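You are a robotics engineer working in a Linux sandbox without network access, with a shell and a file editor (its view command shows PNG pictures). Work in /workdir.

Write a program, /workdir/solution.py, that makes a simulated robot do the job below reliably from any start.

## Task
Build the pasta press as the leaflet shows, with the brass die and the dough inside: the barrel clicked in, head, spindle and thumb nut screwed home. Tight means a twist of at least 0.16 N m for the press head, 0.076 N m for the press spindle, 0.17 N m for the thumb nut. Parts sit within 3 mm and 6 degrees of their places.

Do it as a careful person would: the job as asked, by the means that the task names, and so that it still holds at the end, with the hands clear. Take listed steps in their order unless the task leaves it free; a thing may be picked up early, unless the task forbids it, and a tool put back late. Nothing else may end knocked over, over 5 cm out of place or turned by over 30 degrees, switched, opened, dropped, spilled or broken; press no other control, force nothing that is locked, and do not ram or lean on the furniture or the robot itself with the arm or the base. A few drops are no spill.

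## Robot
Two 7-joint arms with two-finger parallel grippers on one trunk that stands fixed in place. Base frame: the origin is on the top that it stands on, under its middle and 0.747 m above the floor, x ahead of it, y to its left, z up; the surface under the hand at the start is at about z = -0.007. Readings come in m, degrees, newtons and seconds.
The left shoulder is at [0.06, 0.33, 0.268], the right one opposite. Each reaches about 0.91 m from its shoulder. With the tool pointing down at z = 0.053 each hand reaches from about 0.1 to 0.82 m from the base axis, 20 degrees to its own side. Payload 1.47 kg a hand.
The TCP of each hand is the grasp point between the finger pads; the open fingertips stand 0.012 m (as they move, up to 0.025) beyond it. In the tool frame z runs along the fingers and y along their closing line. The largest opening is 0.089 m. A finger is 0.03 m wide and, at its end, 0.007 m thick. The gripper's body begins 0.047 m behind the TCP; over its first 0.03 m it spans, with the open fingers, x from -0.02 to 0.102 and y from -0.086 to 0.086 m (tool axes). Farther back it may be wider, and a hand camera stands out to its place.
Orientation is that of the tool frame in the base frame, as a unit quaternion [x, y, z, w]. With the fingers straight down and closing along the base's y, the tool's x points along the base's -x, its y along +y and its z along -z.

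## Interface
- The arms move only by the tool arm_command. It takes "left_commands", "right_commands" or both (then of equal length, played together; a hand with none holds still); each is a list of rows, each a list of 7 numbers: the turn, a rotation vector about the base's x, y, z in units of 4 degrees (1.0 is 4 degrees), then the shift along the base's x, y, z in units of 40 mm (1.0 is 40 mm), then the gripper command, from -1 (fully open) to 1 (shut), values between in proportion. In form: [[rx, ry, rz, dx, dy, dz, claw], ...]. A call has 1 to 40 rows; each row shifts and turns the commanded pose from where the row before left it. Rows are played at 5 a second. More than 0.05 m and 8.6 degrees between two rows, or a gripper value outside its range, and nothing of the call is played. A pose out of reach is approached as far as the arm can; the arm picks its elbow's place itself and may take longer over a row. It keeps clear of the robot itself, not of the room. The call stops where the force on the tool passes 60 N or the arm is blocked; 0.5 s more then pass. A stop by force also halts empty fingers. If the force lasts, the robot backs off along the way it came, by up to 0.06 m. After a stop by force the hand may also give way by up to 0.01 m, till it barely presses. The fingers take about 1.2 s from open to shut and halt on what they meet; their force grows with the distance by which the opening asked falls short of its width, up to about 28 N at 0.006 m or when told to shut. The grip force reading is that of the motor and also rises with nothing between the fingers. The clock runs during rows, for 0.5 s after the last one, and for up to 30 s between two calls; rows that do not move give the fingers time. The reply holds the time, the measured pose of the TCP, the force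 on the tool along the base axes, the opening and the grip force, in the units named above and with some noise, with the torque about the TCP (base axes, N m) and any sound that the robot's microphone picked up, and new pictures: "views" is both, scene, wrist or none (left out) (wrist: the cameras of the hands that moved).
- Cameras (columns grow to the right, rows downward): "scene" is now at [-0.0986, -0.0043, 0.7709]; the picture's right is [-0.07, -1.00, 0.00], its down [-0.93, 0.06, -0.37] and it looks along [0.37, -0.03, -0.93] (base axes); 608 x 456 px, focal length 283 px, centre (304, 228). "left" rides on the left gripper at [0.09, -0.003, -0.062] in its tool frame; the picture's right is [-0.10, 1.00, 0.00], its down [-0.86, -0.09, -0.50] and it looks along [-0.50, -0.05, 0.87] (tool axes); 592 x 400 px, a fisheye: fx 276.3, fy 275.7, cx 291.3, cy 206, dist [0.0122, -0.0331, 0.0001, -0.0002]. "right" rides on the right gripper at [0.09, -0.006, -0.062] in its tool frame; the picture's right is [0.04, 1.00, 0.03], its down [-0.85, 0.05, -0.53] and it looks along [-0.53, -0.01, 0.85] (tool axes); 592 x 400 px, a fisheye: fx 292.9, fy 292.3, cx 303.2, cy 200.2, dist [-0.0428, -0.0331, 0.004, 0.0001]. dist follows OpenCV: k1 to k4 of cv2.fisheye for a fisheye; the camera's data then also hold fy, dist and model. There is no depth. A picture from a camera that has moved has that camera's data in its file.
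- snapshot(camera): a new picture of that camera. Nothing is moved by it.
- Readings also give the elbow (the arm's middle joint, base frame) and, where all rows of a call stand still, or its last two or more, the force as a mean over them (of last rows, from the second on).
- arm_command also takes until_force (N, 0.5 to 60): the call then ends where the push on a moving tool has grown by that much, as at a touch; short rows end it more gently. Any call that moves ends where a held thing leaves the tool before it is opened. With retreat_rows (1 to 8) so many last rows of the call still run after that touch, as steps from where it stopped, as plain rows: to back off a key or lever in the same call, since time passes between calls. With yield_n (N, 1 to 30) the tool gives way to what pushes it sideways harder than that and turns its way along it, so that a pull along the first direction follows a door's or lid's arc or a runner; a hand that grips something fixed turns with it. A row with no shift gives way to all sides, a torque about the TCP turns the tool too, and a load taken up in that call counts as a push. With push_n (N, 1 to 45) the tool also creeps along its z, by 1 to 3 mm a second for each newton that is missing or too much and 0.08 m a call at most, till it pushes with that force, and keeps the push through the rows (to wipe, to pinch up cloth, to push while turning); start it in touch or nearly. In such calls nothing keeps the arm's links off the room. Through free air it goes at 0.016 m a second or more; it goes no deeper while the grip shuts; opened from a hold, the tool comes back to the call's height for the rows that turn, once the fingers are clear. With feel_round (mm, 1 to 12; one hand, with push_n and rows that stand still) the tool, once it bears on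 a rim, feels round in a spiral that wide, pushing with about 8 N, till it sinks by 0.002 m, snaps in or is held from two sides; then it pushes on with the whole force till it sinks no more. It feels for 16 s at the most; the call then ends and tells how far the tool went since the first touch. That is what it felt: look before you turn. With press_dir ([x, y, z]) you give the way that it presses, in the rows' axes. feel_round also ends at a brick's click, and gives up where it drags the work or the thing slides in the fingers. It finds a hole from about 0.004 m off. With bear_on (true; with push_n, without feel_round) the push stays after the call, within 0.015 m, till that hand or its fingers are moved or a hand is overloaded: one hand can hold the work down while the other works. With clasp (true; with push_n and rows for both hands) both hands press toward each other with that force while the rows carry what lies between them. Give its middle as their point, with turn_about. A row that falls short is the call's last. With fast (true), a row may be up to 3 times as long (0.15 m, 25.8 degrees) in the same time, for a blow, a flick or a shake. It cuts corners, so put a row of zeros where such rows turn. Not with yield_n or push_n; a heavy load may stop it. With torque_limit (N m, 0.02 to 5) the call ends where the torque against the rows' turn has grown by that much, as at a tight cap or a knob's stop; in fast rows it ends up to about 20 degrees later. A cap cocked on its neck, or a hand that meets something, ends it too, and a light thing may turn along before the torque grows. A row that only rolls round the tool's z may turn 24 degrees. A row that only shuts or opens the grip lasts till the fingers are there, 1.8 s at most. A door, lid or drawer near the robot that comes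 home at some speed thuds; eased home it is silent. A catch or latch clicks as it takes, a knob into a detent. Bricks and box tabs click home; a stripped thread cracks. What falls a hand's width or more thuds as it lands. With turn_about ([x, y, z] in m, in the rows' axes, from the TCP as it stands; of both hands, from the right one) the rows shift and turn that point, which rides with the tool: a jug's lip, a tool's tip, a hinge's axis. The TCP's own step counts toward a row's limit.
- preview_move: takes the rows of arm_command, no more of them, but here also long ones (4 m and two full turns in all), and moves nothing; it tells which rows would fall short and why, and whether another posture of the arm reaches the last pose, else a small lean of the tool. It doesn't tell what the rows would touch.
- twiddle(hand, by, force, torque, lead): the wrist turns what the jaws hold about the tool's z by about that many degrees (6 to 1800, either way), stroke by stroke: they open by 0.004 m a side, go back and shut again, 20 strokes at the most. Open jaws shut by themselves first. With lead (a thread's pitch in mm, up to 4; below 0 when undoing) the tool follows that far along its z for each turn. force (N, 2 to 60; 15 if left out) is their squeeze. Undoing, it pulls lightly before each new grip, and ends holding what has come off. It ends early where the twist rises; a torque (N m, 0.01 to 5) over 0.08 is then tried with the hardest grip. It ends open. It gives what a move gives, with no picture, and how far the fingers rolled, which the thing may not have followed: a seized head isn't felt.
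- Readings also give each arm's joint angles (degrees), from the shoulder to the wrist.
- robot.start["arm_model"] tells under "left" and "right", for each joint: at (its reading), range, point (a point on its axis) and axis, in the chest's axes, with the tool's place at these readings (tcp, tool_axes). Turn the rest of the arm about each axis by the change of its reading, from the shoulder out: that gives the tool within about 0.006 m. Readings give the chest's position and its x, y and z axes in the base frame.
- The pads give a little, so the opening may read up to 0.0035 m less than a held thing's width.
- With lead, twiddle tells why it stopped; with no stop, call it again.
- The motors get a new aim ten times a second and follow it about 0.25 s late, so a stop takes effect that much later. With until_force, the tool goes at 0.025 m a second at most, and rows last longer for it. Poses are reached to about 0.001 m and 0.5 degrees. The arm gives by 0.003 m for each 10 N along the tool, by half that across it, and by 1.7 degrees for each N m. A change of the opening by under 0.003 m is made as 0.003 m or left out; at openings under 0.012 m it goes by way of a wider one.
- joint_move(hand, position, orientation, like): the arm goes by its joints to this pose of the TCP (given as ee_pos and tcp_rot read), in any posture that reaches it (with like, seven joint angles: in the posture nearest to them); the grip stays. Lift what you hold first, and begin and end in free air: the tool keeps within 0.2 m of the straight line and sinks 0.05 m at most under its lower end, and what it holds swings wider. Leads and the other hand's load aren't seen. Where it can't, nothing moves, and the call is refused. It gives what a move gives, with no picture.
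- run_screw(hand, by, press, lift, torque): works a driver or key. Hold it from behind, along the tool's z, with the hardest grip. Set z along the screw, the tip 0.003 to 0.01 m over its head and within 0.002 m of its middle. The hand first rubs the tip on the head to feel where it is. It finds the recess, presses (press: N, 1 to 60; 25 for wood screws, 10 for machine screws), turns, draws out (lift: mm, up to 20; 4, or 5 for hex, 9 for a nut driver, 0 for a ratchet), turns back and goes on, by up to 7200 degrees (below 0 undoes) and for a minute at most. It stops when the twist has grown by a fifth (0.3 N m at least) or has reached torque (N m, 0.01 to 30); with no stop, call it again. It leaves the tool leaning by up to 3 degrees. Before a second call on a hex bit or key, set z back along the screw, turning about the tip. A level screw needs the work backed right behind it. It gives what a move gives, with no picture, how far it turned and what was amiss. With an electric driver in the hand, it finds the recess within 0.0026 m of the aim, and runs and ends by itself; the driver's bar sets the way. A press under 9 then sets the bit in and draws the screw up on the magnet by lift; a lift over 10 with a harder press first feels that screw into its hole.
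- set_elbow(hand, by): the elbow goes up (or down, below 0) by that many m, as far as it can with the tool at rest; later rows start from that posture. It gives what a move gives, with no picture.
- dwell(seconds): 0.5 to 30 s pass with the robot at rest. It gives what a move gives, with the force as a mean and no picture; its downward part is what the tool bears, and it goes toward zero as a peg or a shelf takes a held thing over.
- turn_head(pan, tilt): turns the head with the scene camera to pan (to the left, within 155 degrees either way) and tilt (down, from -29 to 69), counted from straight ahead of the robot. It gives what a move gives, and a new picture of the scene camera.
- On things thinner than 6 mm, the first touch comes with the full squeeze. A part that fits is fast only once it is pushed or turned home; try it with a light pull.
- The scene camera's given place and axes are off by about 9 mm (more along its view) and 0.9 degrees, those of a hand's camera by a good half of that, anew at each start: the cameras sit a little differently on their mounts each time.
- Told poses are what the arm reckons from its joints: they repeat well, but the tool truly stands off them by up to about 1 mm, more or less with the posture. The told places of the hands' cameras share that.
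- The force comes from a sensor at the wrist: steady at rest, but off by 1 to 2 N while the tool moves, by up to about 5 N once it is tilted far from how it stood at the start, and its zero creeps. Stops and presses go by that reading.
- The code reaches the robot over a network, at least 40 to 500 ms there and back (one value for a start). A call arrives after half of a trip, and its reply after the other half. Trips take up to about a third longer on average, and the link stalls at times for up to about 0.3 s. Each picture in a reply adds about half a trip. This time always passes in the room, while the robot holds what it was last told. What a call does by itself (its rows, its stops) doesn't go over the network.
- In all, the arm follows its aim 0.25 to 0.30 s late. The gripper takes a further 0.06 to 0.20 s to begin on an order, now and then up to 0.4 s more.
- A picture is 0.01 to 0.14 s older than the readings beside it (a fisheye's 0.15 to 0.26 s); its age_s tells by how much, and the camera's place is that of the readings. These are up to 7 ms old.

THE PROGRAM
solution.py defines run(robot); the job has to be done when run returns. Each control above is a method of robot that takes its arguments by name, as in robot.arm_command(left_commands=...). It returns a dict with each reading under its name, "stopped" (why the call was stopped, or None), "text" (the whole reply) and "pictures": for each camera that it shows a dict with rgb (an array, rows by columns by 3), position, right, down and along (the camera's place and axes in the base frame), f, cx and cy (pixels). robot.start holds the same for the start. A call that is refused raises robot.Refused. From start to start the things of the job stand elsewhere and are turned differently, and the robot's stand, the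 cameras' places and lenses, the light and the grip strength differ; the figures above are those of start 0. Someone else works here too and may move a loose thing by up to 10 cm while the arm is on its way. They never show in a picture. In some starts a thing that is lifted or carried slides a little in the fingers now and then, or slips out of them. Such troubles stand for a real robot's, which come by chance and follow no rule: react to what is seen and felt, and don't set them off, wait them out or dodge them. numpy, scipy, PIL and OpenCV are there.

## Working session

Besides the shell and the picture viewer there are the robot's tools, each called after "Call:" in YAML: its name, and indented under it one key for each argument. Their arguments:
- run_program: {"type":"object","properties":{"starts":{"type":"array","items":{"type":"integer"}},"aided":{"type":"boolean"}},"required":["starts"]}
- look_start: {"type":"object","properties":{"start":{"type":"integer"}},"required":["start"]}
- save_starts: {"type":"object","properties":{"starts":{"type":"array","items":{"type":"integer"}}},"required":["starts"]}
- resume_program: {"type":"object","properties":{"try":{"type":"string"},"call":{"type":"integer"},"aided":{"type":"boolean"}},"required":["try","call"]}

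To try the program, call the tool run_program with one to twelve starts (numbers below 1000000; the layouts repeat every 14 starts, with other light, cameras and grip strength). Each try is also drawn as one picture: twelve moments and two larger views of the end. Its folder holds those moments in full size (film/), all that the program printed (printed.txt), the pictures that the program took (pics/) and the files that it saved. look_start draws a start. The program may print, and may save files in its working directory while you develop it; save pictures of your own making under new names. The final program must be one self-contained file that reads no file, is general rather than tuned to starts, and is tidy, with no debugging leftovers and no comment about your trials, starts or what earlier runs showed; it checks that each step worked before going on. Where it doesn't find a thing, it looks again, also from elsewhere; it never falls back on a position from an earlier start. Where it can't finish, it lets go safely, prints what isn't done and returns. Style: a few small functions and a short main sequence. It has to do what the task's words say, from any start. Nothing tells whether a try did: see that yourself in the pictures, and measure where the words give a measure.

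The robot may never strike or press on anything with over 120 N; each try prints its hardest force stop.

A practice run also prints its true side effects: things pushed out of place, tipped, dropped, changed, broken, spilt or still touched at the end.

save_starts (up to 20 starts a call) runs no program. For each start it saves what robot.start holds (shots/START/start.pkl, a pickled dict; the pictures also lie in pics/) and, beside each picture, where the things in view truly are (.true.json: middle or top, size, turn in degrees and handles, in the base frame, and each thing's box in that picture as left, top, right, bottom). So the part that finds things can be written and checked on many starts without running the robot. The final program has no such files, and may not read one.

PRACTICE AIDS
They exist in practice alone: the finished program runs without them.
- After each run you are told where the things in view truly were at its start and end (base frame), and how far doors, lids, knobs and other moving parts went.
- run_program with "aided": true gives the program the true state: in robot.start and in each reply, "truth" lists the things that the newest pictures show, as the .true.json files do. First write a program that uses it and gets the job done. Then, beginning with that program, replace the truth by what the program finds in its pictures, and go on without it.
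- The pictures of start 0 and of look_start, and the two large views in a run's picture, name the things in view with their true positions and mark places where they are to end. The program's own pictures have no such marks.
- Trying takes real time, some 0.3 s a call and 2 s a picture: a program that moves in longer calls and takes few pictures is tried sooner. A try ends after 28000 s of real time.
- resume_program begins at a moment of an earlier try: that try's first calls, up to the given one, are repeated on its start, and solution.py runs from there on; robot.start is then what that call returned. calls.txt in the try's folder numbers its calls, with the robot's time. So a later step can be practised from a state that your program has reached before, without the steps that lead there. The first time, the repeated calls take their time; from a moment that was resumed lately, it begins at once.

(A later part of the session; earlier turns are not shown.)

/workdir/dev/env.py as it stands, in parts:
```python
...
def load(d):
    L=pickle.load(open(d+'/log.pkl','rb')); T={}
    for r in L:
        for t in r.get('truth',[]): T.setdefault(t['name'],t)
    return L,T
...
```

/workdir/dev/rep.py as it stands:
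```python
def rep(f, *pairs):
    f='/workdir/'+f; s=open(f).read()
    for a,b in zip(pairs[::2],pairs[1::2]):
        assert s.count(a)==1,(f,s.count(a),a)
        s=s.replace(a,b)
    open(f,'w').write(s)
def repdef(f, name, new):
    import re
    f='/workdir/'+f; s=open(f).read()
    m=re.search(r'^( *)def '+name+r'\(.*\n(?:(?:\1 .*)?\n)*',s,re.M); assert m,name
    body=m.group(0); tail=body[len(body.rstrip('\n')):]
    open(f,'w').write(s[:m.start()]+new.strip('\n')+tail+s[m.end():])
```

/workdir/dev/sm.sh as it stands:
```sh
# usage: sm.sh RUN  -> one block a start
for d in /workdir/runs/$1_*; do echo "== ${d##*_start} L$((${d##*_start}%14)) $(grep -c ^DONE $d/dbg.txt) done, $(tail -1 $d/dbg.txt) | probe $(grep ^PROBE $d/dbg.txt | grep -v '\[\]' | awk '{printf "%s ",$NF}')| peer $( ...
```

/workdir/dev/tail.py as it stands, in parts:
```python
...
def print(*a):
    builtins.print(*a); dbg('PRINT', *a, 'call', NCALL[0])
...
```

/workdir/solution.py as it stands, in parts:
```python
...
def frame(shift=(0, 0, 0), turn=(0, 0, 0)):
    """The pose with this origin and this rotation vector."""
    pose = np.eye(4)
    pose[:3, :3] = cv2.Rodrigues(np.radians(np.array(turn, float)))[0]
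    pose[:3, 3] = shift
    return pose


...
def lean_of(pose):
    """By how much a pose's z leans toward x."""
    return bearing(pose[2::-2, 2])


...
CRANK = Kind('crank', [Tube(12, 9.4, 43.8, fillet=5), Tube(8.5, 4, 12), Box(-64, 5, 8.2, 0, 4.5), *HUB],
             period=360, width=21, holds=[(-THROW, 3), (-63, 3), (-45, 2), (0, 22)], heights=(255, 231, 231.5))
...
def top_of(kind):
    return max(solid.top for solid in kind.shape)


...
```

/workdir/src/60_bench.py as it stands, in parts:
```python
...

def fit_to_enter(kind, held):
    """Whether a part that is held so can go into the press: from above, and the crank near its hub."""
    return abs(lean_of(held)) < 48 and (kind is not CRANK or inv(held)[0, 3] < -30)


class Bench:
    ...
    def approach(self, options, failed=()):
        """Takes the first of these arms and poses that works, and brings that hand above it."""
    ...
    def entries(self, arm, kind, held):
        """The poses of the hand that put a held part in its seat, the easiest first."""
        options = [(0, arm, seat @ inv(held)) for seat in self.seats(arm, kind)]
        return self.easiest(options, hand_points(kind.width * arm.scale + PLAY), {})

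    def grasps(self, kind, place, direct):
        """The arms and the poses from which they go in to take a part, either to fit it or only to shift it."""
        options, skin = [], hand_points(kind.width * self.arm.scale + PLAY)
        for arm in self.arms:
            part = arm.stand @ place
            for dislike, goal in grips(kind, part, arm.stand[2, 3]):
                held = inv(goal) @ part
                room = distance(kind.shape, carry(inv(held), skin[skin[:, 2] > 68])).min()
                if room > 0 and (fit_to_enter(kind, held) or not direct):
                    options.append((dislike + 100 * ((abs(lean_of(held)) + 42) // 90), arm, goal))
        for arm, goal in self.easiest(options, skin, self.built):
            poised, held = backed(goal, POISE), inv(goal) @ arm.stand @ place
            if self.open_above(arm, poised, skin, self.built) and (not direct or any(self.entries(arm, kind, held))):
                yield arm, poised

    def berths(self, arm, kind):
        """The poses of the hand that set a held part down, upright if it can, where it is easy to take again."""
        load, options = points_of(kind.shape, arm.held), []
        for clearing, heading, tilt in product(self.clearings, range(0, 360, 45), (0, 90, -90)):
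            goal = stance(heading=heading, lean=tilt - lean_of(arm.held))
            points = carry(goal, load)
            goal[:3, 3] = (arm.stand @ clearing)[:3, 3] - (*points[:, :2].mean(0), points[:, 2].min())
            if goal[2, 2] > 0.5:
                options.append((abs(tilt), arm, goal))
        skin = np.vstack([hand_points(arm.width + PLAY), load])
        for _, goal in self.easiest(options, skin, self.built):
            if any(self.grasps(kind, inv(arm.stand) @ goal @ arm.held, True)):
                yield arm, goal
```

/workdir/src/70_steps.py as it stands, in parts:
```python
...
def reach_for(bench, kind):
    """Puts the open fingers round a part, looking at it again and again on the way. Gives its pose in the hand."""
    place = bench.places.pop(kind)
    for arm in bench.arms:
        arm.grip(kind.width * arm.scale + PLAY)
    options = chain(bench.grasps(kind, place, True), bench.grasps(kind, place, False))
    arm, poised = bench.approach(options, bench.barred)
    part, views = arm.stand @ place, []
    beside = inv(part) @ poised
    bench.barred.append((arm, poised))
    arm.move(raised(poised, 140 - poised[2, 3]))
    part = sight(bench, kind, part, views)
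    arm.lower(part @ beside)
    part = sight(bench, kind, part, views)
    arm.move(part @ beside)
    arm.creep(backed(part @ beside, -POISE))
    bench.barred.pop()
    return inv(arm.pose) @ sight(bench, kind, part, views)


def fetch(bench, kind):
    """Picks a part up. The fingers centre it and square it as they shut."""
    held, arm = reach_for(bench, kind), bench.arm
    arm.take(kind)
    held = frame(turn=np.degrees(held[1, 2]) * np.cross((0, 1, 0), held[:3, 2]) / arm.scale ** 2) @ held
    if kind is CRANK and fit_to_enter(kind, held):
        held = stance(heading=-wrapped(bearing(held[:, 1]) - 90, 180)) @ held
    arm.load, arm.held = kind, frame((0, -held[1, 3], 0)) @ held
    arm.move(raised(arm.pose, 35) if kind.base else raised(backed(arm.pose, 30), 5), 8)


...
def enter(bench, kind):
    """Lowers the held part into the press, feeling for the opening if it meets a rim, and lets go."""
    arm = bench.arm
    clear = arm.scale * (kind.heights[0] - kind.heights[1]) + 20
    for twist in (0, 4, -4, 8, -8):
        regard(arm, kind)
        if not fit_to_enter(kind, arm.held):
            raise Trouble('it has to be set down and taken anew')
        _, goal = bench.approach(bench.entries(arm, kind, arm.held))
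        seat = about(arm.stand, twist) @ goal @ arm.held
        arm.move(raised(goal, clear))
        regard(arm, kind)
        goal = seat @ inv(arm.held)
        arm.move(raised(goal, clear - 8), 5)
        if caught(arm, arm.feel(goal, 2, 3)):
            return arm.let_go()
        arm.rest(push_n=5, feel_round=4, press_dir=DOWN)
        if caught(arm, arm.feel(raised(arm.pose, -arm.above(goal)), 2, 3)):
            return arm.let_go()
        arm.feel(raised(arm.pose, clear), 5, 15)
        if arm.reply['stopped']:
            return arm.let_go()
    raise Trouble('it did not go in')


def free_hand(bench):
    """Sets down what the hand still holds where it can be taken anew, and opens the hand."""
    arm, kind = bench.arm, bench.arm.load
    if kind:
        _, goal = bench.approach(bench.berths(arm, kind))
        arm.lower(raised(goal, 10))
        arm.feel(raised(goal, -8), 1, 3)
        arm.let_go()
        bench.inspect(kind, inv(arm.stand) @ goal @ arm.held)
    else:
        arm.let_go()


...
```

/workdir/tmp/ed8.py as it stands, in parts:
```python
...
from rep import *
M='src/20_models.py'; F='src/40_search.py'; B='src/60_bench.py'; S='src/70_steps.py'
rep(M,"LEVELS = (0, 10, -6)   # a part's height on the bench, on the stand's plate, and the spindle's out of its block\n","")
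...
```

```bash
cd /workdir && python - <<'EOF'
import sys; sys.path.insert(0,'dev')
from rep import *
f='src/60_bench.py'
repdef(f,'fit_to_enter','''
def regrips(kind, held):
    """How often a part that is held so has to be taken anew till it is held from above, the crank near its hub."""
    turns = (abs(lean_of(held)) + 42) // 90
    return turns + (kind is CRANK and (turns > 0 or inv(held)[0, 3] > -30))
''')
rep(f,'''    def grasps(self, kind, place, direct):
        """The arms and the poses from which they go in to take a part, either to fit it or only to shift it."""''',
'''    def grasps(self, kind, place, spare=0):
        """The arms and the poses from which they go in to take a part, with so many regrips to spare."""''',
'''                if room > 0 and (fit_to_enter(kind, held) or not direct):
                    options.append((dislike + 100 * ((abs(lean_of(held)) + 42) // 90), arm, goal))''',
'''                if room > 0 and regrips(kind, held) <= spare:
                    options.append((dislike + 100 * regrips(kind, held), arm, goal))''',
'(not direct or any(self.entries(arm, kind, held)))','(spare or any(self.entries(arm, kind, held)))',
'(0, 90, -90))','(0, 90, -90, 180))','goal @ arm.held, True)):','goal @ arm.held, max(regrips(kind, arm.held) - 1, 0))):',
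'upright if it can, where it is easy to take again','upright if it can, where it can be taken better')
f='src/70_steps.py'
rep(f,'''    options = chain(bench.grasps(kind, place, True), bench.grasps(kind, place, False))
''','''    if len(kind.shape) == 1 and place[2, 2] < 0.5 and not any(bench.grasps(kind, place)):
        place = place @ frame((0, 0, top_of(kind)), (180, 0, 0))   # a plain cylinder may go in either way up
    options = chain(bench.grasps(kind, place), bench.grasps(kind, place, 3))
''','if kind is CRANK and fit_to_enter(kind, held):','if kind is CRANK and not regrips(kind, held):',
'if not fit_to_enter(kind, arm.held):','if regrips(kind, arm.held):',
'''        _, goal = bench.approach(bench.berths(arm, kind))
''','''        _, goal = bench.approach(bench.berths(arm, kind), bench.barred)
        bench.barred.append((arm, goal))
''')
EOF
grep -n "fit_to_enter\|direct" src/*.py dev/hook.py | head; sh build.sh; python -c "import ast;ast.parse(open('solution.py').read())"; python -c "
print([(s,s%14) for s in range(1000,1014)])"
```

```text
src/10_geometry.py:91:    """Points along an edge, and the edge's direction at each."""
src/10_geometry.py:168:    """The edge points of a shape that can be seen from the eye, with their directions."""
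[(1000, 6), (1001, 7), (1002, 8), (1003, 9), (1004, 10), (1005, 11), (1006, 12), (1007, 13), (1008, 0), (1009, 1), (1010, 2), (1011, 3), (1012, 4), (1013, 5)]
```

Call:
run_program:
  starts: [100,115,111,1000,1002,1004,1005,1006,1009,1010,1012,1013]
  aided: true

```text
start 100: the program ran to its end; ended at 1406 s after 532 calls; force stops 0; side effects: none; picture: runs/042_start100/film.png
truly, at the start (base frame, m): brass die middle [0.084, 0.201, 0.0], turned -66.0 degrees; pasta dough middle [0.272, 0.149, 0.01], turned -81.0 degrees; press piston middle [0.2, 0.201, 0.002], turned -96.0 degrees; press crank middle [0.057, -0.145, 0.016], turned -97.0 degrees; press barrel middle [0.24, 0.072, 0.037], turned -75.0 degrees; press head middle [0.14, -0.166, 0.007], turned -97.0 degrees; press spindle middle [0.271, -0.179, 0.05], turned -83.0 degrees; thumb nut middle [0.13, -0.268, 0.0], turned -107.0 degrees; dowel middle [0.299, 0.414, 0.013], turned -4.0 degrees; dowel middle [0.255, 0.417, 0.013], turned -4.0 degrees; pasta press leaflet middle [0.486, -0.022, 0.12], turned -101.0 degrees; dowel middle [0.21, 0.42, 0.013], turned -4.0 degrees; dowel rest middle [0.233, 0.418, 0.002], turned -94.0 degrees; dowel middle [0.165, 0.422, 0.013], turned -4.0 degrees; spindle block middle [0.271, -0.179, 0.009], turned -83.0 degrees; drying rack leaflet middle [0.536, 0.694, 0.12], turned -94.0 degrees
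truly, at the end (base frame, m): press piston middle [0.198, -0.026, 0.147], turned -128.0 degrees; press crank middle [0.191, 0.014, 0.26], turned 100.0 degrees; press barrel middle [0.198, -0.026, 0.124], turned 87.0 degrees; press head middle [0.198, -0.026, 0.169], turned 117.0 degrees; press spindle middle [0.198, -0.026, 0.21], turned 13.0 degrees; thumb nut middle [0.198, -0.026, 0.257], turned -105.0 degrees; dowel middle [0.299, 0.414, 0.013], turned -4.0 degrees; dowel middle [0.255, 0.417, 0.013], turned -4.0 degrees; dowel middle [0.21, 0.42, 0.013], turned -4.0 degrees; dowel rest middle [0.233, 0.418, 0.002], turned -94.0 degrees; dowel middle [0.165, 0.422, 0.013], turned -4.0 degrees; spindle block middle [0.27, -0.179, 0.009], turned -83.0 degrees; rack knob middle [0.179, 0.577, 0.01], turned -94.0 degrees; pasta press leaflet middle [0.486, -0.022, 0.12], turned -101.0 degrees; steel die middle [0.098, 0.111, 0.0], turned -74.0 degrees
The pasta press is built.

start 115: the program ran to its end; ended at 1401 s after 534 calls; force stops 0; side effects: none; picture: runs/042_start115/film.png
truly, at the start (base frame, m): brass die middle [0.112, 0.221, 0.008], turned -66.0 degrees; pasta dough middle [0.348, 0.178, 0.017], turned -124.0 degrees; press piston middle [0.188, 0.217, 0.01], turned -115.0 degrees; press crank middle [0.049, -0.202, 0.022], turned -73.0 degrees; press barrel middle [0.213, 0.089, 0.042], turned -38.0 degrees; press head middle [0.144, -0.17, 0.014], turned -82.0 degrees; press spindle middle [0.253, -0.141, 0.055], turned -105.0 degrees; thumb nut middle [0.225, -0.271, 0.007], turned -66.0 degrees; pasta press leaflet middle [0.431, -0.152, 0.125], turned -88.0 degrees; dowel middle [0.29, 0.421, 0.023],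 turned 177.0 degrees; dowel middle [0.242, 0.424, 0.023], turned 177.0 degrees; dowel middle [0.193, 0.426, 0.023], turned 177.0 degrees; dowel rest middle [0.216, 0.425, 0.011], turned -93.0 degrees; mill paddle middle [0.233, -0.457, 0.045], turned -63.0 degrees; dowel middle [0.141, 0.429, 0.023], turned -3.0 degrees; spindle block middle [0.253, -0.141, 0.016], turned -105.0 degrees
truly, at the end (base frame, m): press piston middle [0.187, -0.019, 0.146], turned -144.0 degrees; press crank middle [0.187, -0.057, 0.254], turned -89.0 degrees; press barrel middle [0.187, -0.019, 0.124], turned -93.0 degrees; press head middle [0.187, -0.019, 0.167], turned -27.0 degrees; press spindle middle [0.187, -0.019, 0.206], turned -173.0 degrees; thumb nut middle [0.187, -0.019, 0.251], turned 79.0 degrees; dowel middle [0.29, 0.421, 0.023], turned 177.0 degrees; dowel middle [0.242, 0.424, 0.023], turned 177.0 degrees; dowel middle [0.193, 0.426, 0.023], turned 177.0 degrees; dowel rest middle [0.216, 0.425, 0.011], turned -93.0 degrees; dowel middle [0.141, 0.429, 0.023], turned -3.0 degrees; spindle block middle [0.253, -0.141, 0.016], turned -105.0 degrees; pasta press leaflet middle [0.431, -0.152, 0.125], turned -88.0 degrees; steel die middle [0.084, 0.117, 0.008], turned -73.0 degrees; rack knob middle [0.159, 0.583, 0.019], turned -93.0 degrees
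The pasta press is built.

start 111: the program ran to its end; ended at 2118 s after 779 calls; force stops 0; side effects: none; picture: runs/042_start111/film.png
truly, at the start (base frame, m): brass die middle [0.177, -0.073, -0.001], turned -77.0 degrees; pasta dough middle [0.258, -0.152, 0.008], turned -80.0 degrees; press piston middle [0.091, -0.159, 0.001], turned -66.0 degrees; press crank middle [0.054, -0.484, 0.014], turned -89.0 degrees; press barrel middle [0.227, -0.243, 0.034], turned -55.0 degrees; press head middle [0.187, -0.507, 0.005], turned -62.0 degrees; press spindle middle [0.285, -0.456, 0.047], turned -107.0 degrees; thumb nut middle [0.156, -0.607, -0.001], turned -75.0 degrees; sieve disk middle [0.182, -0.81, 0.002], turned -84.0 degrees; dowel middle [0.225, 0.094, 0.012], turned 6.0 degrees; mill paddle middle [0.319, -0.781, 0.04], turned -54.0 degrees; cross bar middle [0.084, -0.981, 0.0], turned 6.0 degrees; dowel middle [0.182, 0.09, 0.012], turned 6.0 degrees; pasta press leaflet middle [0.485, -0.391, 0.135], turned -73.0 degrees
truly, at the end (base frame, m): brass die middle [0.203, -0.355, 0.087], turned 171.0 degrees; pasta dough middle [0.203, -0.357, 0.112], turned 128.0 degrees; press crank middle [0.24, -0.345, 0.249], turned 16.0 degrees; press barrel middle [0.204, -0.355, 0.118], turned 96.0 degrees; press head middle [0.204, -0.355, 0.161], turned -77.0 degrees; press spindle middle [0.204, -0.355, 0.2], turned -72.0 degrees; thumb nut middle [0.204, -0.355, 0.246], turned -44.0 degrees; drying rack leaflet middle [0.413, 0.411, 0.135], turned -84.0 degrees; dowel middle [0.225, 0.094, 0.012], turned 6.0 degrees; spindle block middle [0.285, -0.456, 0.007], turned -107.0 degrees; rack knob middle [0.081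, 0.235, 0.008], turned -84.0 degrees; dowel middle [0.182, 0.09, 0.012], turned 6.0 degrees; pasta press leaflet middle [0.506, -0.389, 0.135], turned -77.0 degrees; steel die middle [0.081, -0.238, -0.001], turned -64.0 degrees
barrel: it slipped out of the fingers
barrel: the hand met something on its way down
barrel: the hand met something on its way down
barrel: it has to be set down and taken anew
piston: it is not where it was
The pasta press is built.

start 1000: the program ran to its end; ended at 1441 s after 529 calls; force stops 0; side effects: none; picture: runs/042_start1000/film.png
truly, at the start (base frame, m): brass die middle [0.037, -0.125, -0.001], turned -64.0 degrees; pasta dough middle [0.227, -0.145, 0.008], turned -83.0 degrees; press piston middle [0.124, -0.107, 0.001], turned -115.0 degrees; press crank middle [0.105, -0.57, 0.014], turned -64.0 degrees; press barrel middle [0.169, -0.229, 0.035], turned -57.0 degrees; press head middle [0.164, -0.456, 0.005], turned -107.0 degrees; press spindle middle [0.258, -0.459, 0.048], turned -103.0 degrees; thumb nut middle [0.283, -0.559, -0.002], turned -79.0 degrees; dowel middle [0.222, 0.095, 0.013], turned 6.0 degrees; sieve disk middle [0.178, -0.81, 0.002], turned -84.0 degrees; pasta press leaflet middle [0.466, -0.331, 0.12], turned -94.0 degrees; dowel middle [0.174, 0.09, 0.013], turned 6.0 degrees; dowel rest middle [0.152, 0.087, 0.001], turned -84.0 degrees; dowel middle [0.127, 0.085, 0.013], turned 6.0 degrees; mill paddle middle [0.316, -0.78, 0.037], turned -54.0 degrees; cross bar middle [0.082, -0.982, 0.0], turned 6.0 degrees
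truly, at the end (base frame, m): pasta dough middle [0.196, -0.354, 0.114], turned -147.0 degrees; press piston middle [0.196, -0.355, 0.143], turned 156.0 degrees; press crank middle [0.229, -0.334, 0.255], turned 32.0 degrees; press barrel middle [0.196, -0.355, 0.12], turned -84.0 degrees; press head middle [0.196, -0.355, 0.164], turned -100.0 degrees; press spindle middle [0.196, -0.355, 0.205], turned 124.0 degrees; thumb nut middle [0.196, -0.355, 0.251], turned 149.0 degrees; drying rack leaflet middle [0.4, 0.413, 0.12], turned -84.0 degrees; dowel middle [0.222, 0.095, 0.013], turned 6.0 degrees; spindle block middle [0.258, -0.459, 0.007], turned -103.0 degrees; rack knob middle [0.07, 0.234, 0.01], turned -84.0 degrees; pasta press leaflet middle [0.466, -0.331, 0.12], turned -94.0 degrees; dowel middle [0.174, 0.09, 0.013], turned 6.0 degrees; steel die middle [0.073, -0.239, -0.001], turned -64.0 degrees
barrel: it is not where it was
The pasta press is built.

start 1002: the program ran to its end; ended at 1805 s after 770 calls; force stops 0; side effects: none; picture: runs/042_start1002/film.png
truly, at the start (base frame, m): brass die middle [0.032, 0.186, 0.003], turned -112.0 degrees; pasta dough middle [0.378, 0.098, 0.012], turned -89.0 degrees; press piston middle [0.1, 0.208, 0.005], turned -108.0 degrees; press crank middle [0.06, -0.117, 0.018], turned -70.0 degrees; press barrel middle [0.206, 0.084, 0.039], turned -74.0 degrees; press head middle [0.141, -0.179, 0.009], turned -108.0 degrees; press spindle middle [0.318, -0.166, 0.052], turned -109.0 degrees; thumb nut middle [0.229, -0.271, 0.002], turned -110.0 degrees; pasta press leaflet middle [0.513, 0.024, 0.127], turned -97.0 degrees; dowel middle [0.316, 0.392, 0.016], turned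 173.0 degrees; dowel middle [0.271, 0.397, 0.016], turned 173.0 degrees; dowel middle [0.226, 0.402, 0.016], turned 173.0 degrees; dowel rest middle [0.247, 0.4, 0.005], turned -97.0 degrees; dowel middle [0.181, 0.407, 0.016], turned 173.0 degrees; rack knob middle [0.2, 0.561, 0.014], turned -97.0 degrees; spindle block middle [0.318, -0.166, 0.011], turned -109.0 degrees
truly, at the end (base frame, m): pasta dough middle [0.311, -0.087, 0.012], turned 88.0 degrees; press piston middle [0.1, 0.208, 0.005], turned -108.0 degrees; press crank middle [0.06, -0.117, 0.018], turned -70.0 degrees; press barrel middle [0.191, -0.042, 0.125], turned -97.0 degrees; press head middle [0.141, -0.179, 0.009], turned -108.0 degrees; press spindle middle [0.318, -0.166, 0.052], turned -109.0 degrees; thumb nut middle [0.229, -0.271, 0.002], turned -110.0 degrees; spindle block middle [0.318, -0.166, 0.011], turned -109.0 degrees; mill paddle middle [0.212, -0.482, 0.042], turned -67.0 degrees; pasta press leaflet middle [0.513, 0.024, 0.127], turned -97.0 degrees
barrel: it is not where it was
brass die: it slipped out of the fingers
dough: it slipped out of the fingers
dough: no hand gets there
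dough: no hand gets there
dough: no hand gets there
dough: no hand gets there
dough: no hand gets there
dough: no hand gets there
dough: no hand gets there
dough: no hand gets there
Stopped, as the dough could not be fitted. Not fitted: dough, piston, head, spindle, crank, thumb nut

start 1004: the program ran to its end; ended at 1280 s after 478 calls; force stops 0; side effects: none; picture: runs/042_start1004/film.png
truly, at the start (base frame, m): brass die middle [0.494, 0.088, 0.001], turned 40.0 degrees; pasta dough middle [0.348, 0.266, 0.011], turned 32.0 degrees; press piston middle [0.427, 0.154, 0.003], turned 15.0 degrees; press crank middle [0.757, 0.372, 0.017], turned 44.0 degrees; press barrel middle [0.425, 0.308, 0.038], turned 55.0 degrees; press head middle [0.626, 0.29, 0.007], turned 6.0 degrees; press spindle middle [0.629, 0.437, 0.052], turned 73.0 degrees; thumb nut middle [0.666, 0.517, 0.0], turned 14.0 degrees; pasta press leaflet middle [0.394, 0.597, 0.12], turned 62.0 degrees; rack head middle [0.262, -0.148, 0.005], turned 134.0 degrees
truly, at the end (base frame, m): press crank middle [0.53, 0.396, 0.267], turned 84.0 degrees; press barrel middle [0.526, 0.356, 0.127], turned -136.0 degrees; press head middle [0.526, 0.356, 0.173], turned 36.0 degrees; press spindle middle [0.526, 0.356, 0.215], turned 177.0 degrees; thumb nut middle [0.526, 0.356, 0.264], turned 102.0 degrees; rack head middle [0.262, -0.148, 0.005], turned 134.0 degrees; spindle block middle [0.629, 0.437, 0.01], turned 73.0 degrees; pasta press leaflet middle [0.394, 0.597, 0.12], turned 62.0 degrees; steel die middle [0.508, 0.187, 0.001], turned 64.0 degrees
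The pasta press is built.

start 1005: the program ran to its end; ended at 1814 s after 783 calls; force stops 0; side effects: none; picture: runs/042_start1005/film.png
truly, at the start (base frame, m): brass die middle [0.023, 0.209, 0.003], turned -121.0 degrees; pasta dough middle [0.206, 0.1, 0.012], turned -114.0 degrees; press piston middle [0.256, 0.238, 0.005], turned -71.0 degrees; press crank middle [0.071, -0.135, 0.018], turned -88.0 degrees; press barrel middle [0.322, 0.034, 0.038], turned -24.0 degrees; press head middle [0.135, -0.008, 0.009], turned -85.0 degrees; press spindle middle [0.185, -0.147, 0.05], turned -62.0 degrees; thumb nut middle [0.326, -0.18, 0.003], turned -111.0 degrees; pasta press leaflet middle [0.476, 0.081, 0.125], turned -88.0 degrees; dowel middle [0.259, 0.445, 0.017], turned -177.0 degrees; dowel middle [0.213, 0.442, 0.017], turned -177.0 degrees; spindle block middle [0.185, -0.147, 0.011], turned -62.0 degrees; dowel rest middle [0.189, 0.441, 0.006], turned -87.0 degrees; dowel middle [0.165, 0.44, 0.017], turned 3.0 degrees; drying rack leaflet middle [0.457, 0.75, 0.125], turned -87.0 degrees; dowel middle [0.121, 0.437, 0.017], turned -177.0 degrees
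truly, at the end (base frame, m): press crank middle [0.192, -0.041, 0.246], turned -112.0 degrees; press barrel middle [0.207, -0.004, 0.12], turned 93.0 degrees; press head middle [0.207, -0.004, 0.163], turned -75.0 degrees; press spindle middle [0.207, -0.004, 0.202], turned 68.0 degrees; thumb nut middle [0.327, -0.093, 0.003], turned 67.0 degrees; spindle block middle [0.185, -0.147, 0.011], turned -62.0 degrees; pasta press leaflet middle [0.478, 0.08, 0.125], turned -88.0 degrees; mill paddle middle [0.3, -0.434, 0.044], turned -57.0 degrees; steel die middle [0.091, 0.12, 0.003], turned -67.0 degrees; sieve disk middle [0.161, -0.457, 0.006], turned -87.0 degrees
barrel: it slipped out of the fingers
barrel: it has to be set down and taken anew
crank: it has to be set down and taken anew
thumb nut: it slipped out of the fingers
thumb nut: it has to be set down and taken anew
Stopped, as the thumb nut could not be fitted. Not fitted: thumb nut

start 1006: the program ran to its end; ended at 1507 s after 551 calls; force stops 0; side effects: none; picture: runs/042_start1006/film.png
truly, at the start (base frame, m): brass die middle [0.397, 0.121, 0.0], turned 34.0 degrees; pasta dough middle [0.317, 0.375, 0.009], turned 63.0 degrees; press piston middle [0.348, 0.309, 0.002], turned 27.0 degrees; press crank middle [0.636, 0.44, 0.015], turned 22.0 degrees; press barrel middle [0.51, 0.279, 0.036], turned 68.0 degrees; press head middle [0.554, 0.487, 0.006], turned 30.0 degrees; press spindle middle [0.515, 0.562, 0.048], turned 48.0 degrees; thumb nut middle [0.467, 0.52, -0.001], turned 53.0 degrees; pasta press leaflet middle [0.344, 0.629, 0.128], turned 41.0 degrees; spindle block middle [0.515, 0.562, 0.008], turned 48.0 degrees
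truly, at the end (base frame, m): press crank middle [0.484, 0.374, 0.253], turned -21.0 degrees; press barrel middle [0.447, 0.387, 0.12], turned -133.0 degrees; press head middle [0.447, 0.387, 0.164], turned -134.0 degrees; press spindle middle [0.447, 0.387, 0.204], turned 72.0 degrees; thumb nut middle [0.448, 0.387, 0.25], turned -125.0 degrees; rack head middle [0.208, -0.129, 0.003], turned 137.0 degrees; pasta press leaflet middle [0.344, 0.629, 0.128], turned 41.0 degrees; spindle block middle [0.515, 0.562, 0.008], turned 48.0 degrees; steel die middle [0.438, 0.218, 0.0], turned 67.0 degrees
barrel: it is not where it was
The pasta press is built.

start 1009: the program ran to its end; ended at 1253 s after 459 calls; force stops 0; side effects: none; picture: runs/042_start1009/film.png
truly, at the start (base frame, m): brass die middle [0.426, 0.126, -0.001], turned 68.0 degrees; pasta dough middle [0.296, 0.342, 0.008], turned 45.0 degrees; press piston middle [0.431, 0.247, 0.001], turned 20.0 degrees; press crank middle [0.71, 0.399, 0.013], turned 25.0 degrees; press barrel middle [0.404, 0.327, 0.032], turned 70.0 degrees; press head middle [0.638, 0.262, 0.005], turned 68.0 degrees; press spindle middle [0.6, 0.458, 0.044], turned 17.0 degrees; thumb nut middle [0.511, 0.496, -0.001], turned 38.0 degrees; pasta press leaflet middle [0.379, 0.604, 0.121], turned 42.0 degrees; spindle block middle [0.6, 0.458, 0.007], turned 17.0 degrees
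truly, at the end (base frame, m): press crank middle [0.534, 0.336, 0.233], turned -23.0 degrees; press barrel middle [0.501, 0.35, 0.11], turned 43.0 degrees; press head middle [0.501, 0.35, 0.15], turned -97.0 degrees; press spindle middle [0.501, 0.35, 0.188], turned 68.0 degrees; thumb nut middle [0.501, 0.35, 0.23], turned 45.0 degrees; rack head middle [0.226, -0.149, 0.003], turned 133.0 degrees; spindle block middle [0.6, 0.458, 0.007], turned 17.0 degrees; pasta press leaflet middle [0.379, 0.604, 0.121], turned 42.0 degrees; steel die middle [0.48, 0.18, -0.001], turned 63.0 degrees
The pasta press is built.

start 1010: the program ran to its end; ended at 1385 s after 530 calls; force stops 0; side effects: none; picture: runs/042_start1010/film.png
truly, at the start (base frame, m): brass die middle [0.084, 0.201, 0.0], turned -66.0 degrees; pasta dough middle [0.272, 0.149, 0.01], turned -81.0 degrees; press piston middle [0.2, 0.201, 0.002], turned -96.0 degrees; press crank middle [0.057, -0.145, 0.016], turned -97.0 degrees; press barrel middle [0.24, 0.072, 0.037], turned -75.0 degrees; press head middle [0.14, -0.166, 0.007], turned -97.0 degrees; press spindle middle [0.271, -0.179, 0.05], turned -83.0 degrees; thumb nut middle [0.13, -0.268, 0.0], turned -107.0 degrees; pasta press leaflet middle [0.486, -0.022, 0.12], turned -101.0 degrees; dowel middle [0.299, 0.414, 0.013], turned -4.0 degrees; spindle block middle [0.271, -0.179, 0.009], turned -83.0 degrees; dowel middle [0.255, 0.417, 0.013], turned -4.0 degrees; dowel middle [0.21, 0.42, 0.013], turned -4.0 degrees; dowel rest middle [0.233, 0.418, 0.002], turned -94.0 degrees; dowel middle [0.165, 0.422, 0.013], turned -4.0 degrees; rack knob middle [0.179, 0.577, 0.01], turned -94.0 degrees
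truly, at the end (base frame, m): press piston middle [0.199, -0.026, 0.147], turned -127.0 degrees; press crank middle [0.198, 0.015, 0.26], turned 90.0 degrees; press barrel middle [0.198, -0.026, 0.124], turned 85.0 degrees; press head middle [0.198, -0.026, 0.169], turned 120.0 degrees; press spindle middle [0.198, -0.026, 0.21], turned 7.0 degrees; thumb nut middle [0.198, -0.026, 0.257], turned -98.0 degrees; dowel middle [0.299, 0.414, 0.013], turned -4.0 degrees; dowel middle [0.255, 0.417, 0.013], turned -4.0 degrees; dowel middle [0.21, 0.42, 0.013], turned -4.0 degrees; dowel rest middle [0.233, 0.418, 0.002], turned -94.0 degrees; dowel middle [0.165, 0.422, 0.013], turned -4.0 degrees; spindle block middle [0.27, -0.179, 0.009], turned -84.0 degrees; pasta press leaflet middle [0.486, -0.022, 0.12], turned -101.0 degrees; rack knob middle [0.179, 0.577, 0.01], turned -94.0 degrees; steel die middle [0.098, 0.111, 0.0], turned -74.0 degrees
The pasta press is built.

start 1012: the program ran to its end; ended at 1626 s after 597 calls; force stops 0; side effects: none; picture: runs/042_start1012/film.png
truly, at the start (base frame, m): brass die middle [0.231, 0.067, -0.002], turned -105.0 degrees; pasta dough middle [0.312, 0.098, 0.006], turned -121.0 degrees; press piston middle [0.187, 0.231, -0.001], turned -68.0 degrees; press crank middle [0.075, -0.216, 0.011], turned -62.0 degrees; press barrel middle [0.118, 0.014, 0.03], turned -71.0 degrees; press head middle [0.17, -0.175, 0.003], turned -121.0 degrees; press spindle middle [0.263, -0.205, 0.041], turned -119.0 degrees; thumb nut middle [0.078, -0.135, -0.003], turned -117.0 degrees; pasta press leaflet middle [0.445, -0.149, 0.126], turned -97.0 degrees; spindle block middle [0.263, -0.205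, 0.005], turned -119.0 degrees; dowel middle [0.301, 0.411, 0.011], turned -4.0 degrees; dowel middle [0.257, 0.414, 0.011], turned -4.0 degrees
truly, at the end (base frame, m): press piston middle [0.203, -0.028, 0.126], turned -98.0 degrees; press crank middle [0.168, -0.036, 0.226], turned -168.0 degrees; press barrel middle [0.203, -0.029, 0.106], turned -93.0 degrees; press head middle [0.203, -0.029, 0.146], turned 139.0 degrees; press spindle middle [0.203, -0.029, 0.182], turned -165.0 degrees; thumb nut middle [0.203, -0.029, 0.223], turned -54.0 degrees; dowel middle [0.301, 0.411, 0.011], turned -4.0 degrees; dowel middle [0.257, 0.414, 0.011], turned -4.0 degrees; dowel middle [0.213, 0.417, 0.011], turned -4.0 degrees; dowel rest middle [0.236, 0.415, 0.0], turned -94.0 degrees; dowel middle [0.169, 0.419, 0.011], turned -4.0 degrees; pasta press leaflet middle [0.445, -0.149, 0.126], turned -97.0 degrees; rack knob middle [0.181, 0.574, 0.008], turned -94.0 degrees
barrel: it is not where it was
The pasta press is built.

start 1013: the program ran to its end; ended at 1245 s after 484 calls; force stops 0; side effects: none; picture: runs/042_start1013/film.png
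truly, at the start (base frame, m): brass die middle [0.465, 0.124, -0.001], turned 56.0 degrees; pasta dough middle [0.229, 0.347, 0.008], turned 25.0 degrees; press piston middle [0.334, 0.263, 0.001], turned 33.0 degrees; press crank middle [0.624, 0.312, 0.014], turned 82.0 degrees; press barrel middle [0.369, 0.428, 0.035], turned 64.0 degrees; press head middle [0.593, 0.473, 0.005], turned 47.0 degrees; press spindle middle [0.556, 0.563, 0.048], turned 40.0 degrees; thumb nut middle [0.64, 0.589, -0.002], turned 52.0 degrees; pasta press leaflet middle [0.294, 0.642, 0.127], turned 47.0 degrees; steel die middle [0.486, 0.223, -0.001], turned 68.0 degrees; spindle block middle [0.556, 0.563, 0.007], turned 40.0 degrees; rack head middle [0.263, -0.128, 0.003], turned 138.0 degrees
truly, at the end (base frame, m): press crank middle [0.526, 0.412, 0.256], turned 30.0 degrees; press barrel middle [0.492, 0.392, 0.121], turned 48.0 degrees; press head middle [0.492, 0.392, 0.166], turned -20.0 degrees; press spindle middle [0.492, 0.393, 0.206], turned 122.0 degrees; thumb nut middle [0.492, 0.393, 0.253], turned -29.0 degrees; rack head middle [0.263, -0.128, 0.003], turned 138.0 degrees; spindle block middle [0.556, 0.563, 0.007], turned 40.0 degrees; steel die middle [0.486, 0.223, -0.001], turned 68.0 degrees
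The pasta press is built.
```

```bash
cd /workdir; sh dev/sm.sh 042
```

```text
== 100 L2 8 done, real 1769 cpu 167 | probe 0.1 -0.1 19.4 0.2 -0.0 0.2 | peer 0.01 0.36 0.16 0.01 | 0.45 0.54 | rubs 0
214 let_go/grip/rest l t474 (197.8 -21.0 175.2 h-73.6 t23.9) F 0.36 0.27 -0.13 w52.0 0.1 heard: thud
PRINT The pasta press is built. call 530
== 1000 L6 8 done, real 2324 cpu 340 | probe 0.5 -0.2 -0.2 0.4 3.3 0.8 0.7 | peer 0.08 0.47 0.21 0.03 | 0.50 0.59 | rubs 2
PRINT barrel: it is not where it was call 80
PRINT The pasta press is built. call 527
== 1002 L8 2 done, real 2567 cpu 678 | probe -0.5 | peer 0.03 0.41 | | rubs 0
PRINT barrel: it is not where it was call 147
256 travel/rise/move l t603 (31.6 182.3 313.2 h-106.5 t15.7) F 0.0 0.3 -0.5 w0.0 8.4 heard: thud stopped in row 10 (left hand): the held thing left the tool; the commande
PRINT brass die: it slipped out of the fingers call 256
369 convey/hop/swing l t843 (279.8 -3.7 135.9 h-57.1 t-0.3) F 0.1 0.7 0.0 w31.3 0.1 heard: thud stopped (left hand): the held thing left the tool; the commanded pose is n
PRINT dough: it slipped out of the fingers call 369
PRINT dough: no hand gets there call 419
PRINT dough: no hand gets there call 468
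PRINT dough: no hand gets there call 518
PRINT dough: no hand gets there call 568
PRINT dough: no hand gets there call 617
PRINT dough: no hand gets there call 667
PRINT dough: no hand gets there call 717
PRINT dough: no hand gets there call 767
PRINT Stopped, as the dough could not be fitted. Not fitted: dough, piston, head, spindle, crank, thumb nut call 769
== 1004 L10 8 done, real 1712 cpu 164 | probe -0.4 -0.0 24.7 0.6 0.6 0.8 | peer 0.07 0.42 0.24 0.02 | 0.48 0.58 | rubs 3
PRINT The pasta press is built. call 477
== 1005 L11 7 done, real 2831 cpu 777 | probe 0.4 -0.7 -0.2 0.3 -0.4 | peer -0.03 0.32 0.14 0.01 | 0.53 0.55 | rubs 0
PRINT barrel: it slipped out of the fingers call 156
PRINT barrel: it has to be set down and taken anew call 223
   held barrel (209.8 -3.2 139.7 h92.8 t-3.4) TRUE 209 -4 z139..227 yaw 92 tilt 3 SLID [-2.2 -0.3 -2.1] [-0.4  3.2 -0.3] call 292
   held piston (207.6 -3.0 176.5 h2.8 t0.9) TRUE 208 -3 z177..197 yaw -69 tilt 0 SLID [ 0.1  0.1 -5.3] [-0.   1.1 -0. ] call 418
PRINT crank: it has to be set down and taken anew call 575
PRINT thumb nut: it slipped out of the fingers call 713
PRINT thumb nut: it has to be set down and taken anew call 778
PRINT Stopped, as the thumb nut could not be fitted. Not fitted: thumb nut call 778
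== 1006 L12 8 done, real 2386 cpu 363 | probe 0.1 -0.2 25.1 0.3 0.4 0.5 | peer 0.00 0.37 0.19 0.04 | 0.48 0.63 | rubs 2
PRINT barrel: it is not where it was call 88
PRINT The pasta press is built. call 550
== 1009 L1 8 done, real 1645 cpu 144 | probe 0.1 -0.6 0.7 0.3 0.4 0.6 | peer 0.01 0.35 0.20 0.02 | 0.51 0.66 | rubs 1
PRINT The pasta press is built. call 458
== 1010 L2 8 done, real 1757 cpu 160 | probe -0.2 -0.2 0.3 0.5 0.2 0.3 | peer 0.04 0.48 0.20 0.05 | 0.47 0.54 | rubs 1
PRINT The pasta press is built. call 529
== 1012 L4 8 done, real 2440 cpu 403 | probe -0.3 -0.3 -0.6 0.2 -0.1 0.0 | peer 0.03 0.39 0.21 0.05 | 0.52 0.58 | rubs 1
PRINT barrel: it is not where it was call 150
PRINT The pasta press is built. call 595
== 1013 L5 8 done, real 1656 cpu 148 | probe -0.1 -0.1 22.3 -0.1 -0.3 -0.4 | peer -0.00 0.32 0.13 0.00 | 0.46 0.57 | rubs 2
PRINT The pasta press is built. call 482
== 111 L13 8 done, real 3163 cpu 800 | probe 0.6 0.3 23.7 0.1 -0.1 0.1 | peer 0.01 0.42 0.22 0.04 | 0.45 0.61 | rubs 2
PRINT barrel: it slipped out of the fingers call 94
PRINT barrel: the hand met something on its way down call 152
PRINT barrel: the hand met something on its way down call 210
PRINT barrel: it has to be set down and taken anew call 291
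   held barrel (197.0 -356.6 139.1 h-86.6 t-8.6) TRUE 201 -356 z136..226 yaw 92 tilt 5 SLID [-6.3  0.3 -3.9] [ 1.7  8.6 -2.1] call 359
   held brass die (206.3 -357.1 176.9 h-113.5 t-2.4) TRUE 205 -357 z176..193 yaw 167 tilt 0 SLID [ 2.4 -0.1 -3.8] [-1.4 -1.9  0. ] call 404
PRINT piston: it is not where it was call 473
   held head (203.3 -355.5 176.2 h126.1 t-0.4) TRUE 204 -355 z177..205 yaw 56 tilt 0 SLID [-0.7  0.2 -3.9] [ 0.2  0.4 -0. ] call 588
PRINT The pasta press is built. call 778
== 115 L3 8 done, real 1837 cpu 175 | probe 0.8 -0.9 23.3 0.4 0.5 0.6 | peer 0.01 0.43 0.17 0.02 | 0.51 0.52 | rubs 2
PRINT The pasta press is built. call 533
```

```bash
cd /workdir; awk '/STEP dough/{p=1} p' runs/042_start1002/dbg.txt | grep -E "IDENT|take/|PRINT|hop/" | sed -E 's/ q [-0-9 ]*/ /; s/ F .* w/ w/' | cut -c1-150 | head -18; grep ^CAL runs/042_start1002/dbg.txt;  awk '/STEP thumb/{p=1} p' runs/042_start1005/dbg.txt | grep -E "^[^0-9]|take/|hop/|withdraw" | sed -E 's/ q [-0-9 ]*/ /; s/ F .* w/ w/' | cut -c1-150 | tail -28; grep ^CAL runs/042_start1005/dbg.txt
```

```text
359 take/grip/rest l t827 (377.6 99.4 10.2 h-57.1 t-0.1) w32.5 2.4 
360 take/grip/rest l t828 (377.5 99.4 10.2 h-57.1 t-0.1) w32.5 2.3 
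361 take/grip/rest l t830 (377.5 99.4 10.2 h-57.1 t-0.1) w32.5 2.6 
362 take/grip/rest l t831 (377.5 99.4 10.2 h-57.1 t-0.1) w32.5 1.8 
366 convey/hop/swing l t838 (351.0 60.2 45.0 h-57.1 t0.3) w32.5 2.3 
367 convey/hop/swing l t839 (317.7 25.0 44.8 h-57.1 t0.3) w32.5 1.8 like 49 3 0 143 0 33 -6 
368 convey/hop/move l t841 (318.0 25.1 134.8 h-57.1 t-0.3) w32.5 1.9 
369 convey/hop/swing l t843 (279.8 -3.7 135.9 h-57.1 t-0.3) w31.3 0.1 heard: thud stopped (left hand): the held thing left the tool; the commanded pos
PRINT dough: it slipped out of the fingers call 369
IDENT dough 0.80 (328.4 -86.5 11.6 h-177.9 t88.3) TRUE 311 -87 z-14..38 yaw 88 tilt 93
PRINT dough: no hand gets there call 419
IDENT dough 0.79 (328.3 -86.2 11.6 h-177.9 t87.9) TRUE 311 -87 z-14..38 yaw 88 tilt 93
PRINT dough: no hand gets there call 468
IDENT dough 0.81 (328.4 -86.2 11.6 h-177.7 t88.3) TRUE 311 -87 z-14..38 yaw 88 tilt 93
PRINT dough: no hand gets there call 518
IDENT dough 0.80 (328.3 -86.5 11.6 h-177.8 t87.9) TRUE 311 -87 z-14..38 yaw 88 tilt 93
PRINT dough: no hand gets there call 568
IDENT dough 0.81 (328.3 -86.5 11.6 h-177.8 t88.2) TRUE 311 -87 z-14..38 yaw 88 tilt 93
CAL right (190.8 -41.4 -5.6 h-6.6 t0.0) S 1.044
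CAL left (190.9 -40.6 -6.2 h-6.7 t0.0) S 1.045
STEP thumb nut call 696
   sight thumb nut (325.8 -180.5 -4.4 h2.9 t0.0) TRUE 326 -180 z-5..10 yaw -111 tilt 0 like 0.78
   sight thumb nut (325.9 -180.6 -4.1 h2.9 t0.0) TRUE 326 -180 z-5..10 yaw -111 tilt 0 like 0.88
   sight thumb nut (325.7 -180.5 -3.7 h2.9 t0.0) TRUE 326 -180 z-5..10 yaw -111 tilt 0 like 0.87
709 take/grip/rest r t1620 (325.5 -180.2 -0.1 h172.8 t0.5) w25.9 28.4 
   held thumb nut (325.9 -180.7 31.3 h2.9 t0.5) TRUE 326 -180 z30..45 yaw -111 tilt 0
712 convey/hop/swing r t1626 (323.2 -135.6 34.5 h148.9 t0.6) w25.9 27.9 
713 convey/hop/move r t1627 (322.3 -135.6 121.0 h149.0 t0.5) w0.0 17.3 stopped in row 5 (right hand): the held thing left the tool; the commanded pose
PRINT thumb nut: it slipped out of the fingers call 713
SPOT steel die 91 120 1.00; thumb nut 343 -77 0.70;
IDENT thumb nut 0.59 (342.8 -77.6 9.7 h-177.2 t180.0) TRUE 344 -77 z-5..10 yaw 68 tilt 180
   sight thumb nut (343.2 -77.5 9.8 h-177.2 t180.0) TRUE 344 -77 z-5..10 yaw 68 tilt 180 like 0.80
   sight thumb nut (342.8 -77.8 9.9 h-177.2 t180.0) TRUE 344 -77 z-5..10 yaw 68 tilt 180 like 0.69
   sight thumb nut (342.7 -77.8 10.5 h-177.2 t180.0) TRUE 344 -77 z-5..10 yaw 68 tilt 180 like 0.70
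776 take/grip/rest l t1773 (343.5 -76.7 7.6 h42.9 t-48.0) w25.3 27.9 
   held thumb nut (325.9 -92.5 35.0 h-177.3 t-179.9) TRUE 327 -92 z20..35 yaw 68 tilt 180
   TROUBLE in enter it has to be set down and taken anew call 778 TRUE 327 -92 z20..35 yaw 68 tilt 180
PRINT thumb nut: it has to be set down and taken anew call 778
   TROUBLE in free_hand no hand gets there call 778 TRUE 327 -92 z20..35 yaw 68 tilt 180
   TROUBLE in free_hand no hand gets there call 778 TRUE 327 -92 z20..35 yaw 68 tilt 180
   TROUBLE in free_hand no hand gets there call 778 TRUE 327 -92 z20..35 yaw 68 tilt 180
   TROUBLE in install the thumb nut could not be fitted call 778 TRUE 327 -92 z20..35 yaw 68 tilt 180
PRINT Stopped, as the thumb nut could not be fitted. Not fitted: thumb nut call 778
779 withdraw/feel l t1809 (327.2 -92.0 7.6 h42.9 t-48.0) was asked; the commanded pose now lies on the row's line, as far along as th
781 withdraw/let_go/move l t1812 (302.4 -114.6 37.2 h42.9 t-48.0) w39.0 0.1 
782 withdraw/move l t1813 (302.5 -114.6 39.3 h42.9 t-48.0) would meet the other arm; short by 0.028 m and 0.0 degrees)
783 withdraw/move l t1814 (302.5 -114.6 39.2 h42.9 t-48.0) would meet the other arm; short by 0.029 m and 0.0 degrees)
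real 2831 cpu 777
CAL right (207.5 -4.5 -4.5 h2.9 t0.0) S 1.000
CAL left (207.1 -3.9 -5.2 h2.8 t0.0) S 1.000
```

```bash
cd /workdir && awk '/STEP barrel/{p=1} /STEP brass/{p=0} p' runs/042_start111/dbg.txt | grep -E "IDENT|take/|PRINT|left the tool|creep.*stopped" | sed -E 's/ q [-0-9 ]*/ /' | cut -c1-150 | head -18; grep ^CAL runs/042_start111/dbg.txt; awk '/STEP crank/{p=1} /STEP thumb/{p=0} p' runs/042_start1005/dbg.txt | grep -E "IDENT|take/|PRINT|held" | sed -E 's/ q [-0-9 ]*/ /' | cut -c1-150 | head -8; python - <<'EOF'
import pickle
for s in (111,1005):
    L=pickle.load(open('runs/042_start%d/log.pkl'%s,'rb')); last=None
    for r in L:
        for t in r.get('truth',[]):
            if t['name']=='pasta press leaflet':
                if t['centre']!=last: print(s,r['n'],r['tag'],t['centre'],t.get('size'),t['yaw'],t['tilt'],t['foot_top_z'])
                last=t['centre']
EOF
```

```text
90 take/grip/rest r t214 (227.4 -244.4 52.7 h65.6 t8.2) F -0.83 0.51 0.37 w44.5 27.9 
94 convey/hop/swing r t221 (231.9 -281.8 87.8 h56.2 t8.2) F -0.6 0.4 0.1 w5.1 1.4 stopped (right hand): the held thing left the tool; the commanded po
PRINT barrel: it slipped out of the fingers call 94
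IDENT barrel 0.49 (267.9 -226.2 12.7 h65.9 t-89.9) TRUE 307 -244 z-12..39 yaw -115 tilt 90
152 reach_for/creep/feel r t393 (332.9 -254.5 15.6 h156.5 t-0.1) F -0.1 0.5 -0.5 w57.9 0.2 stopped in row 12 (right hand): the force on the tool chang
PRINT barrel: the hand met something on its way down call 152
IDENT barrel 0.48 (267.9 -226.2 12.7 h65.8 t-89.7) TRUE 307 -244 z-12..39 yaw -115 tilt 90
210 reach_for/creep/feel r t563 (332.9 -255.1 7.2 h-24.5 t-8.1) F 0.1 0.5 -0.2 w57.9 0.1 stopped in row 13 (right hand): the force on the tool changed
PRINT barrel: the hand met something on its way down call 210
244 lower/creep/feel r t645 (450.2 -380.6 165.7 h0.0 t-0.5) F -0.1 0.4 -0.3 w88.8 0.0 stopped in row 6 (right hand): the force on the tool changed by 
250 lower/creep/feel r t656 (449.6 -380.8 163.1 h120.0 t0.5) F -0.8 -0.4 0.5 w88.8 0.0 stopped in row 6 (right hand): the force on the tool changed by
255 lower/creep/feel r t670 (449.0 -380.5 153.0 h-120.0 t-0.3) F -0.1 0.3 -0.3 w88.8 0.1 stopped in row 9 (right hand): the force on the tool changed 
IDENT barrel 0.52 (267.9 -226.4 12.7 h65.8 t-89.5) TRUE 307 -244 z-12..39 yaw -115 tilt 90
289 take/grip/rest r t776 (331.1 -254.2 4.7 h155.9 t-15.9) F -0.21 0.92 -0.26 w44.5 28.1 
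PRINT barrel: it has to be set down and taken anew call 291
IDENT barrel 0.46 (142.1 -531.5 12.7 h-44.7 t-89.1) TRUE 111 -562 z-10..37 yaw 135 tilt 90
343 take/grip/rest r t919 (94.8 -578.4 6.1 h45.1 t-48.4) F 0.23 -0.27 -0.43 w44.0 27.6 
372 take/grip/rest r t988 (204.0 -355.6 125.2 h6.1 t-0.0) F -0.4 0.85 -0.15 w44.0 27.3 
CAL right (204.1 -355.7 -9.1 h6.2 t0.0) S 1.016
573 take/grip/rest r t1343 (72.2 -176.4 19.5 h72.5 t16.1) F -0.33 0.12 -0.48 w23.7 27.7 
   held crank (75.6 -165.2 29.5 h-87.7 t-0.5) TRUE 74 -127 z29..74 yaw -87 tilt 0
PRINT crank: it has to be set down and taken anew call 575
577 convey/hop/swing r t1353 (63.8 -106.5 53.0 h4.5 t16.0) F -0.2 0.2 -0.6 w0.0 22.4 stopped (right hand): the held thing left the tool; the commanded
IDENT crank 0.73 (43.8 -109.3 -5.2 h-140.8 t0.0) TRUE 73 -86 z-5..40 yaw -141 tilt 0
665 take/grip/rest r t1544 (81.2 -81.0 0.4 h39.2 t-8.1) F -0.21 0.12 -0.62 w17.9 27.6 
   held crank (42.3 -112.6 30.1 h-140.7 t0.4) TRUE 71 -89 z30..76 yaw -141 tilt 1
   held crank (178.6 -73.5 270.4 h-112.6 t-0.2) TRUE 193 -38 z270..316 yaw -113 tilt 0
111 0 start [0.485, -0.391, 0.135] [0.455, 0.209, 0.287] -73.0 0 [-0.009, 0.278]
111 103 tour/look/rest [0.496, -0.392, 0.135] [0.455, 0.209, 0.287] -76.0 0 [-0.009, 0.278]
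111 160 tour/look/rest [0.498, -0.392, 0.135] [0.455, 0.209, 0.287] -76.0 0 [-0.009, 0.278]
111 219 tour/look/rest [0.499, -0.391, 0.135] [0.455, 0.209, 0.287] -77.0 0 [-0.009, 0.278]
111 263 inspect/look/rest [0.506, -0.389, 0.135] [0.455, 0.209, 0.287] -77.0 0 [-0.009, 0.278]
1005 0 start [0.476, 0.081, 0.125] [0.41, 0.188, 0.259] -88.0 0 [-0.005, 0.254]
1005 165 tour/look/rest [0.478, 0.08, 0.125] [0.41, 0.188, 0.259] -88.0 0 [-0.005, 0.254]
```

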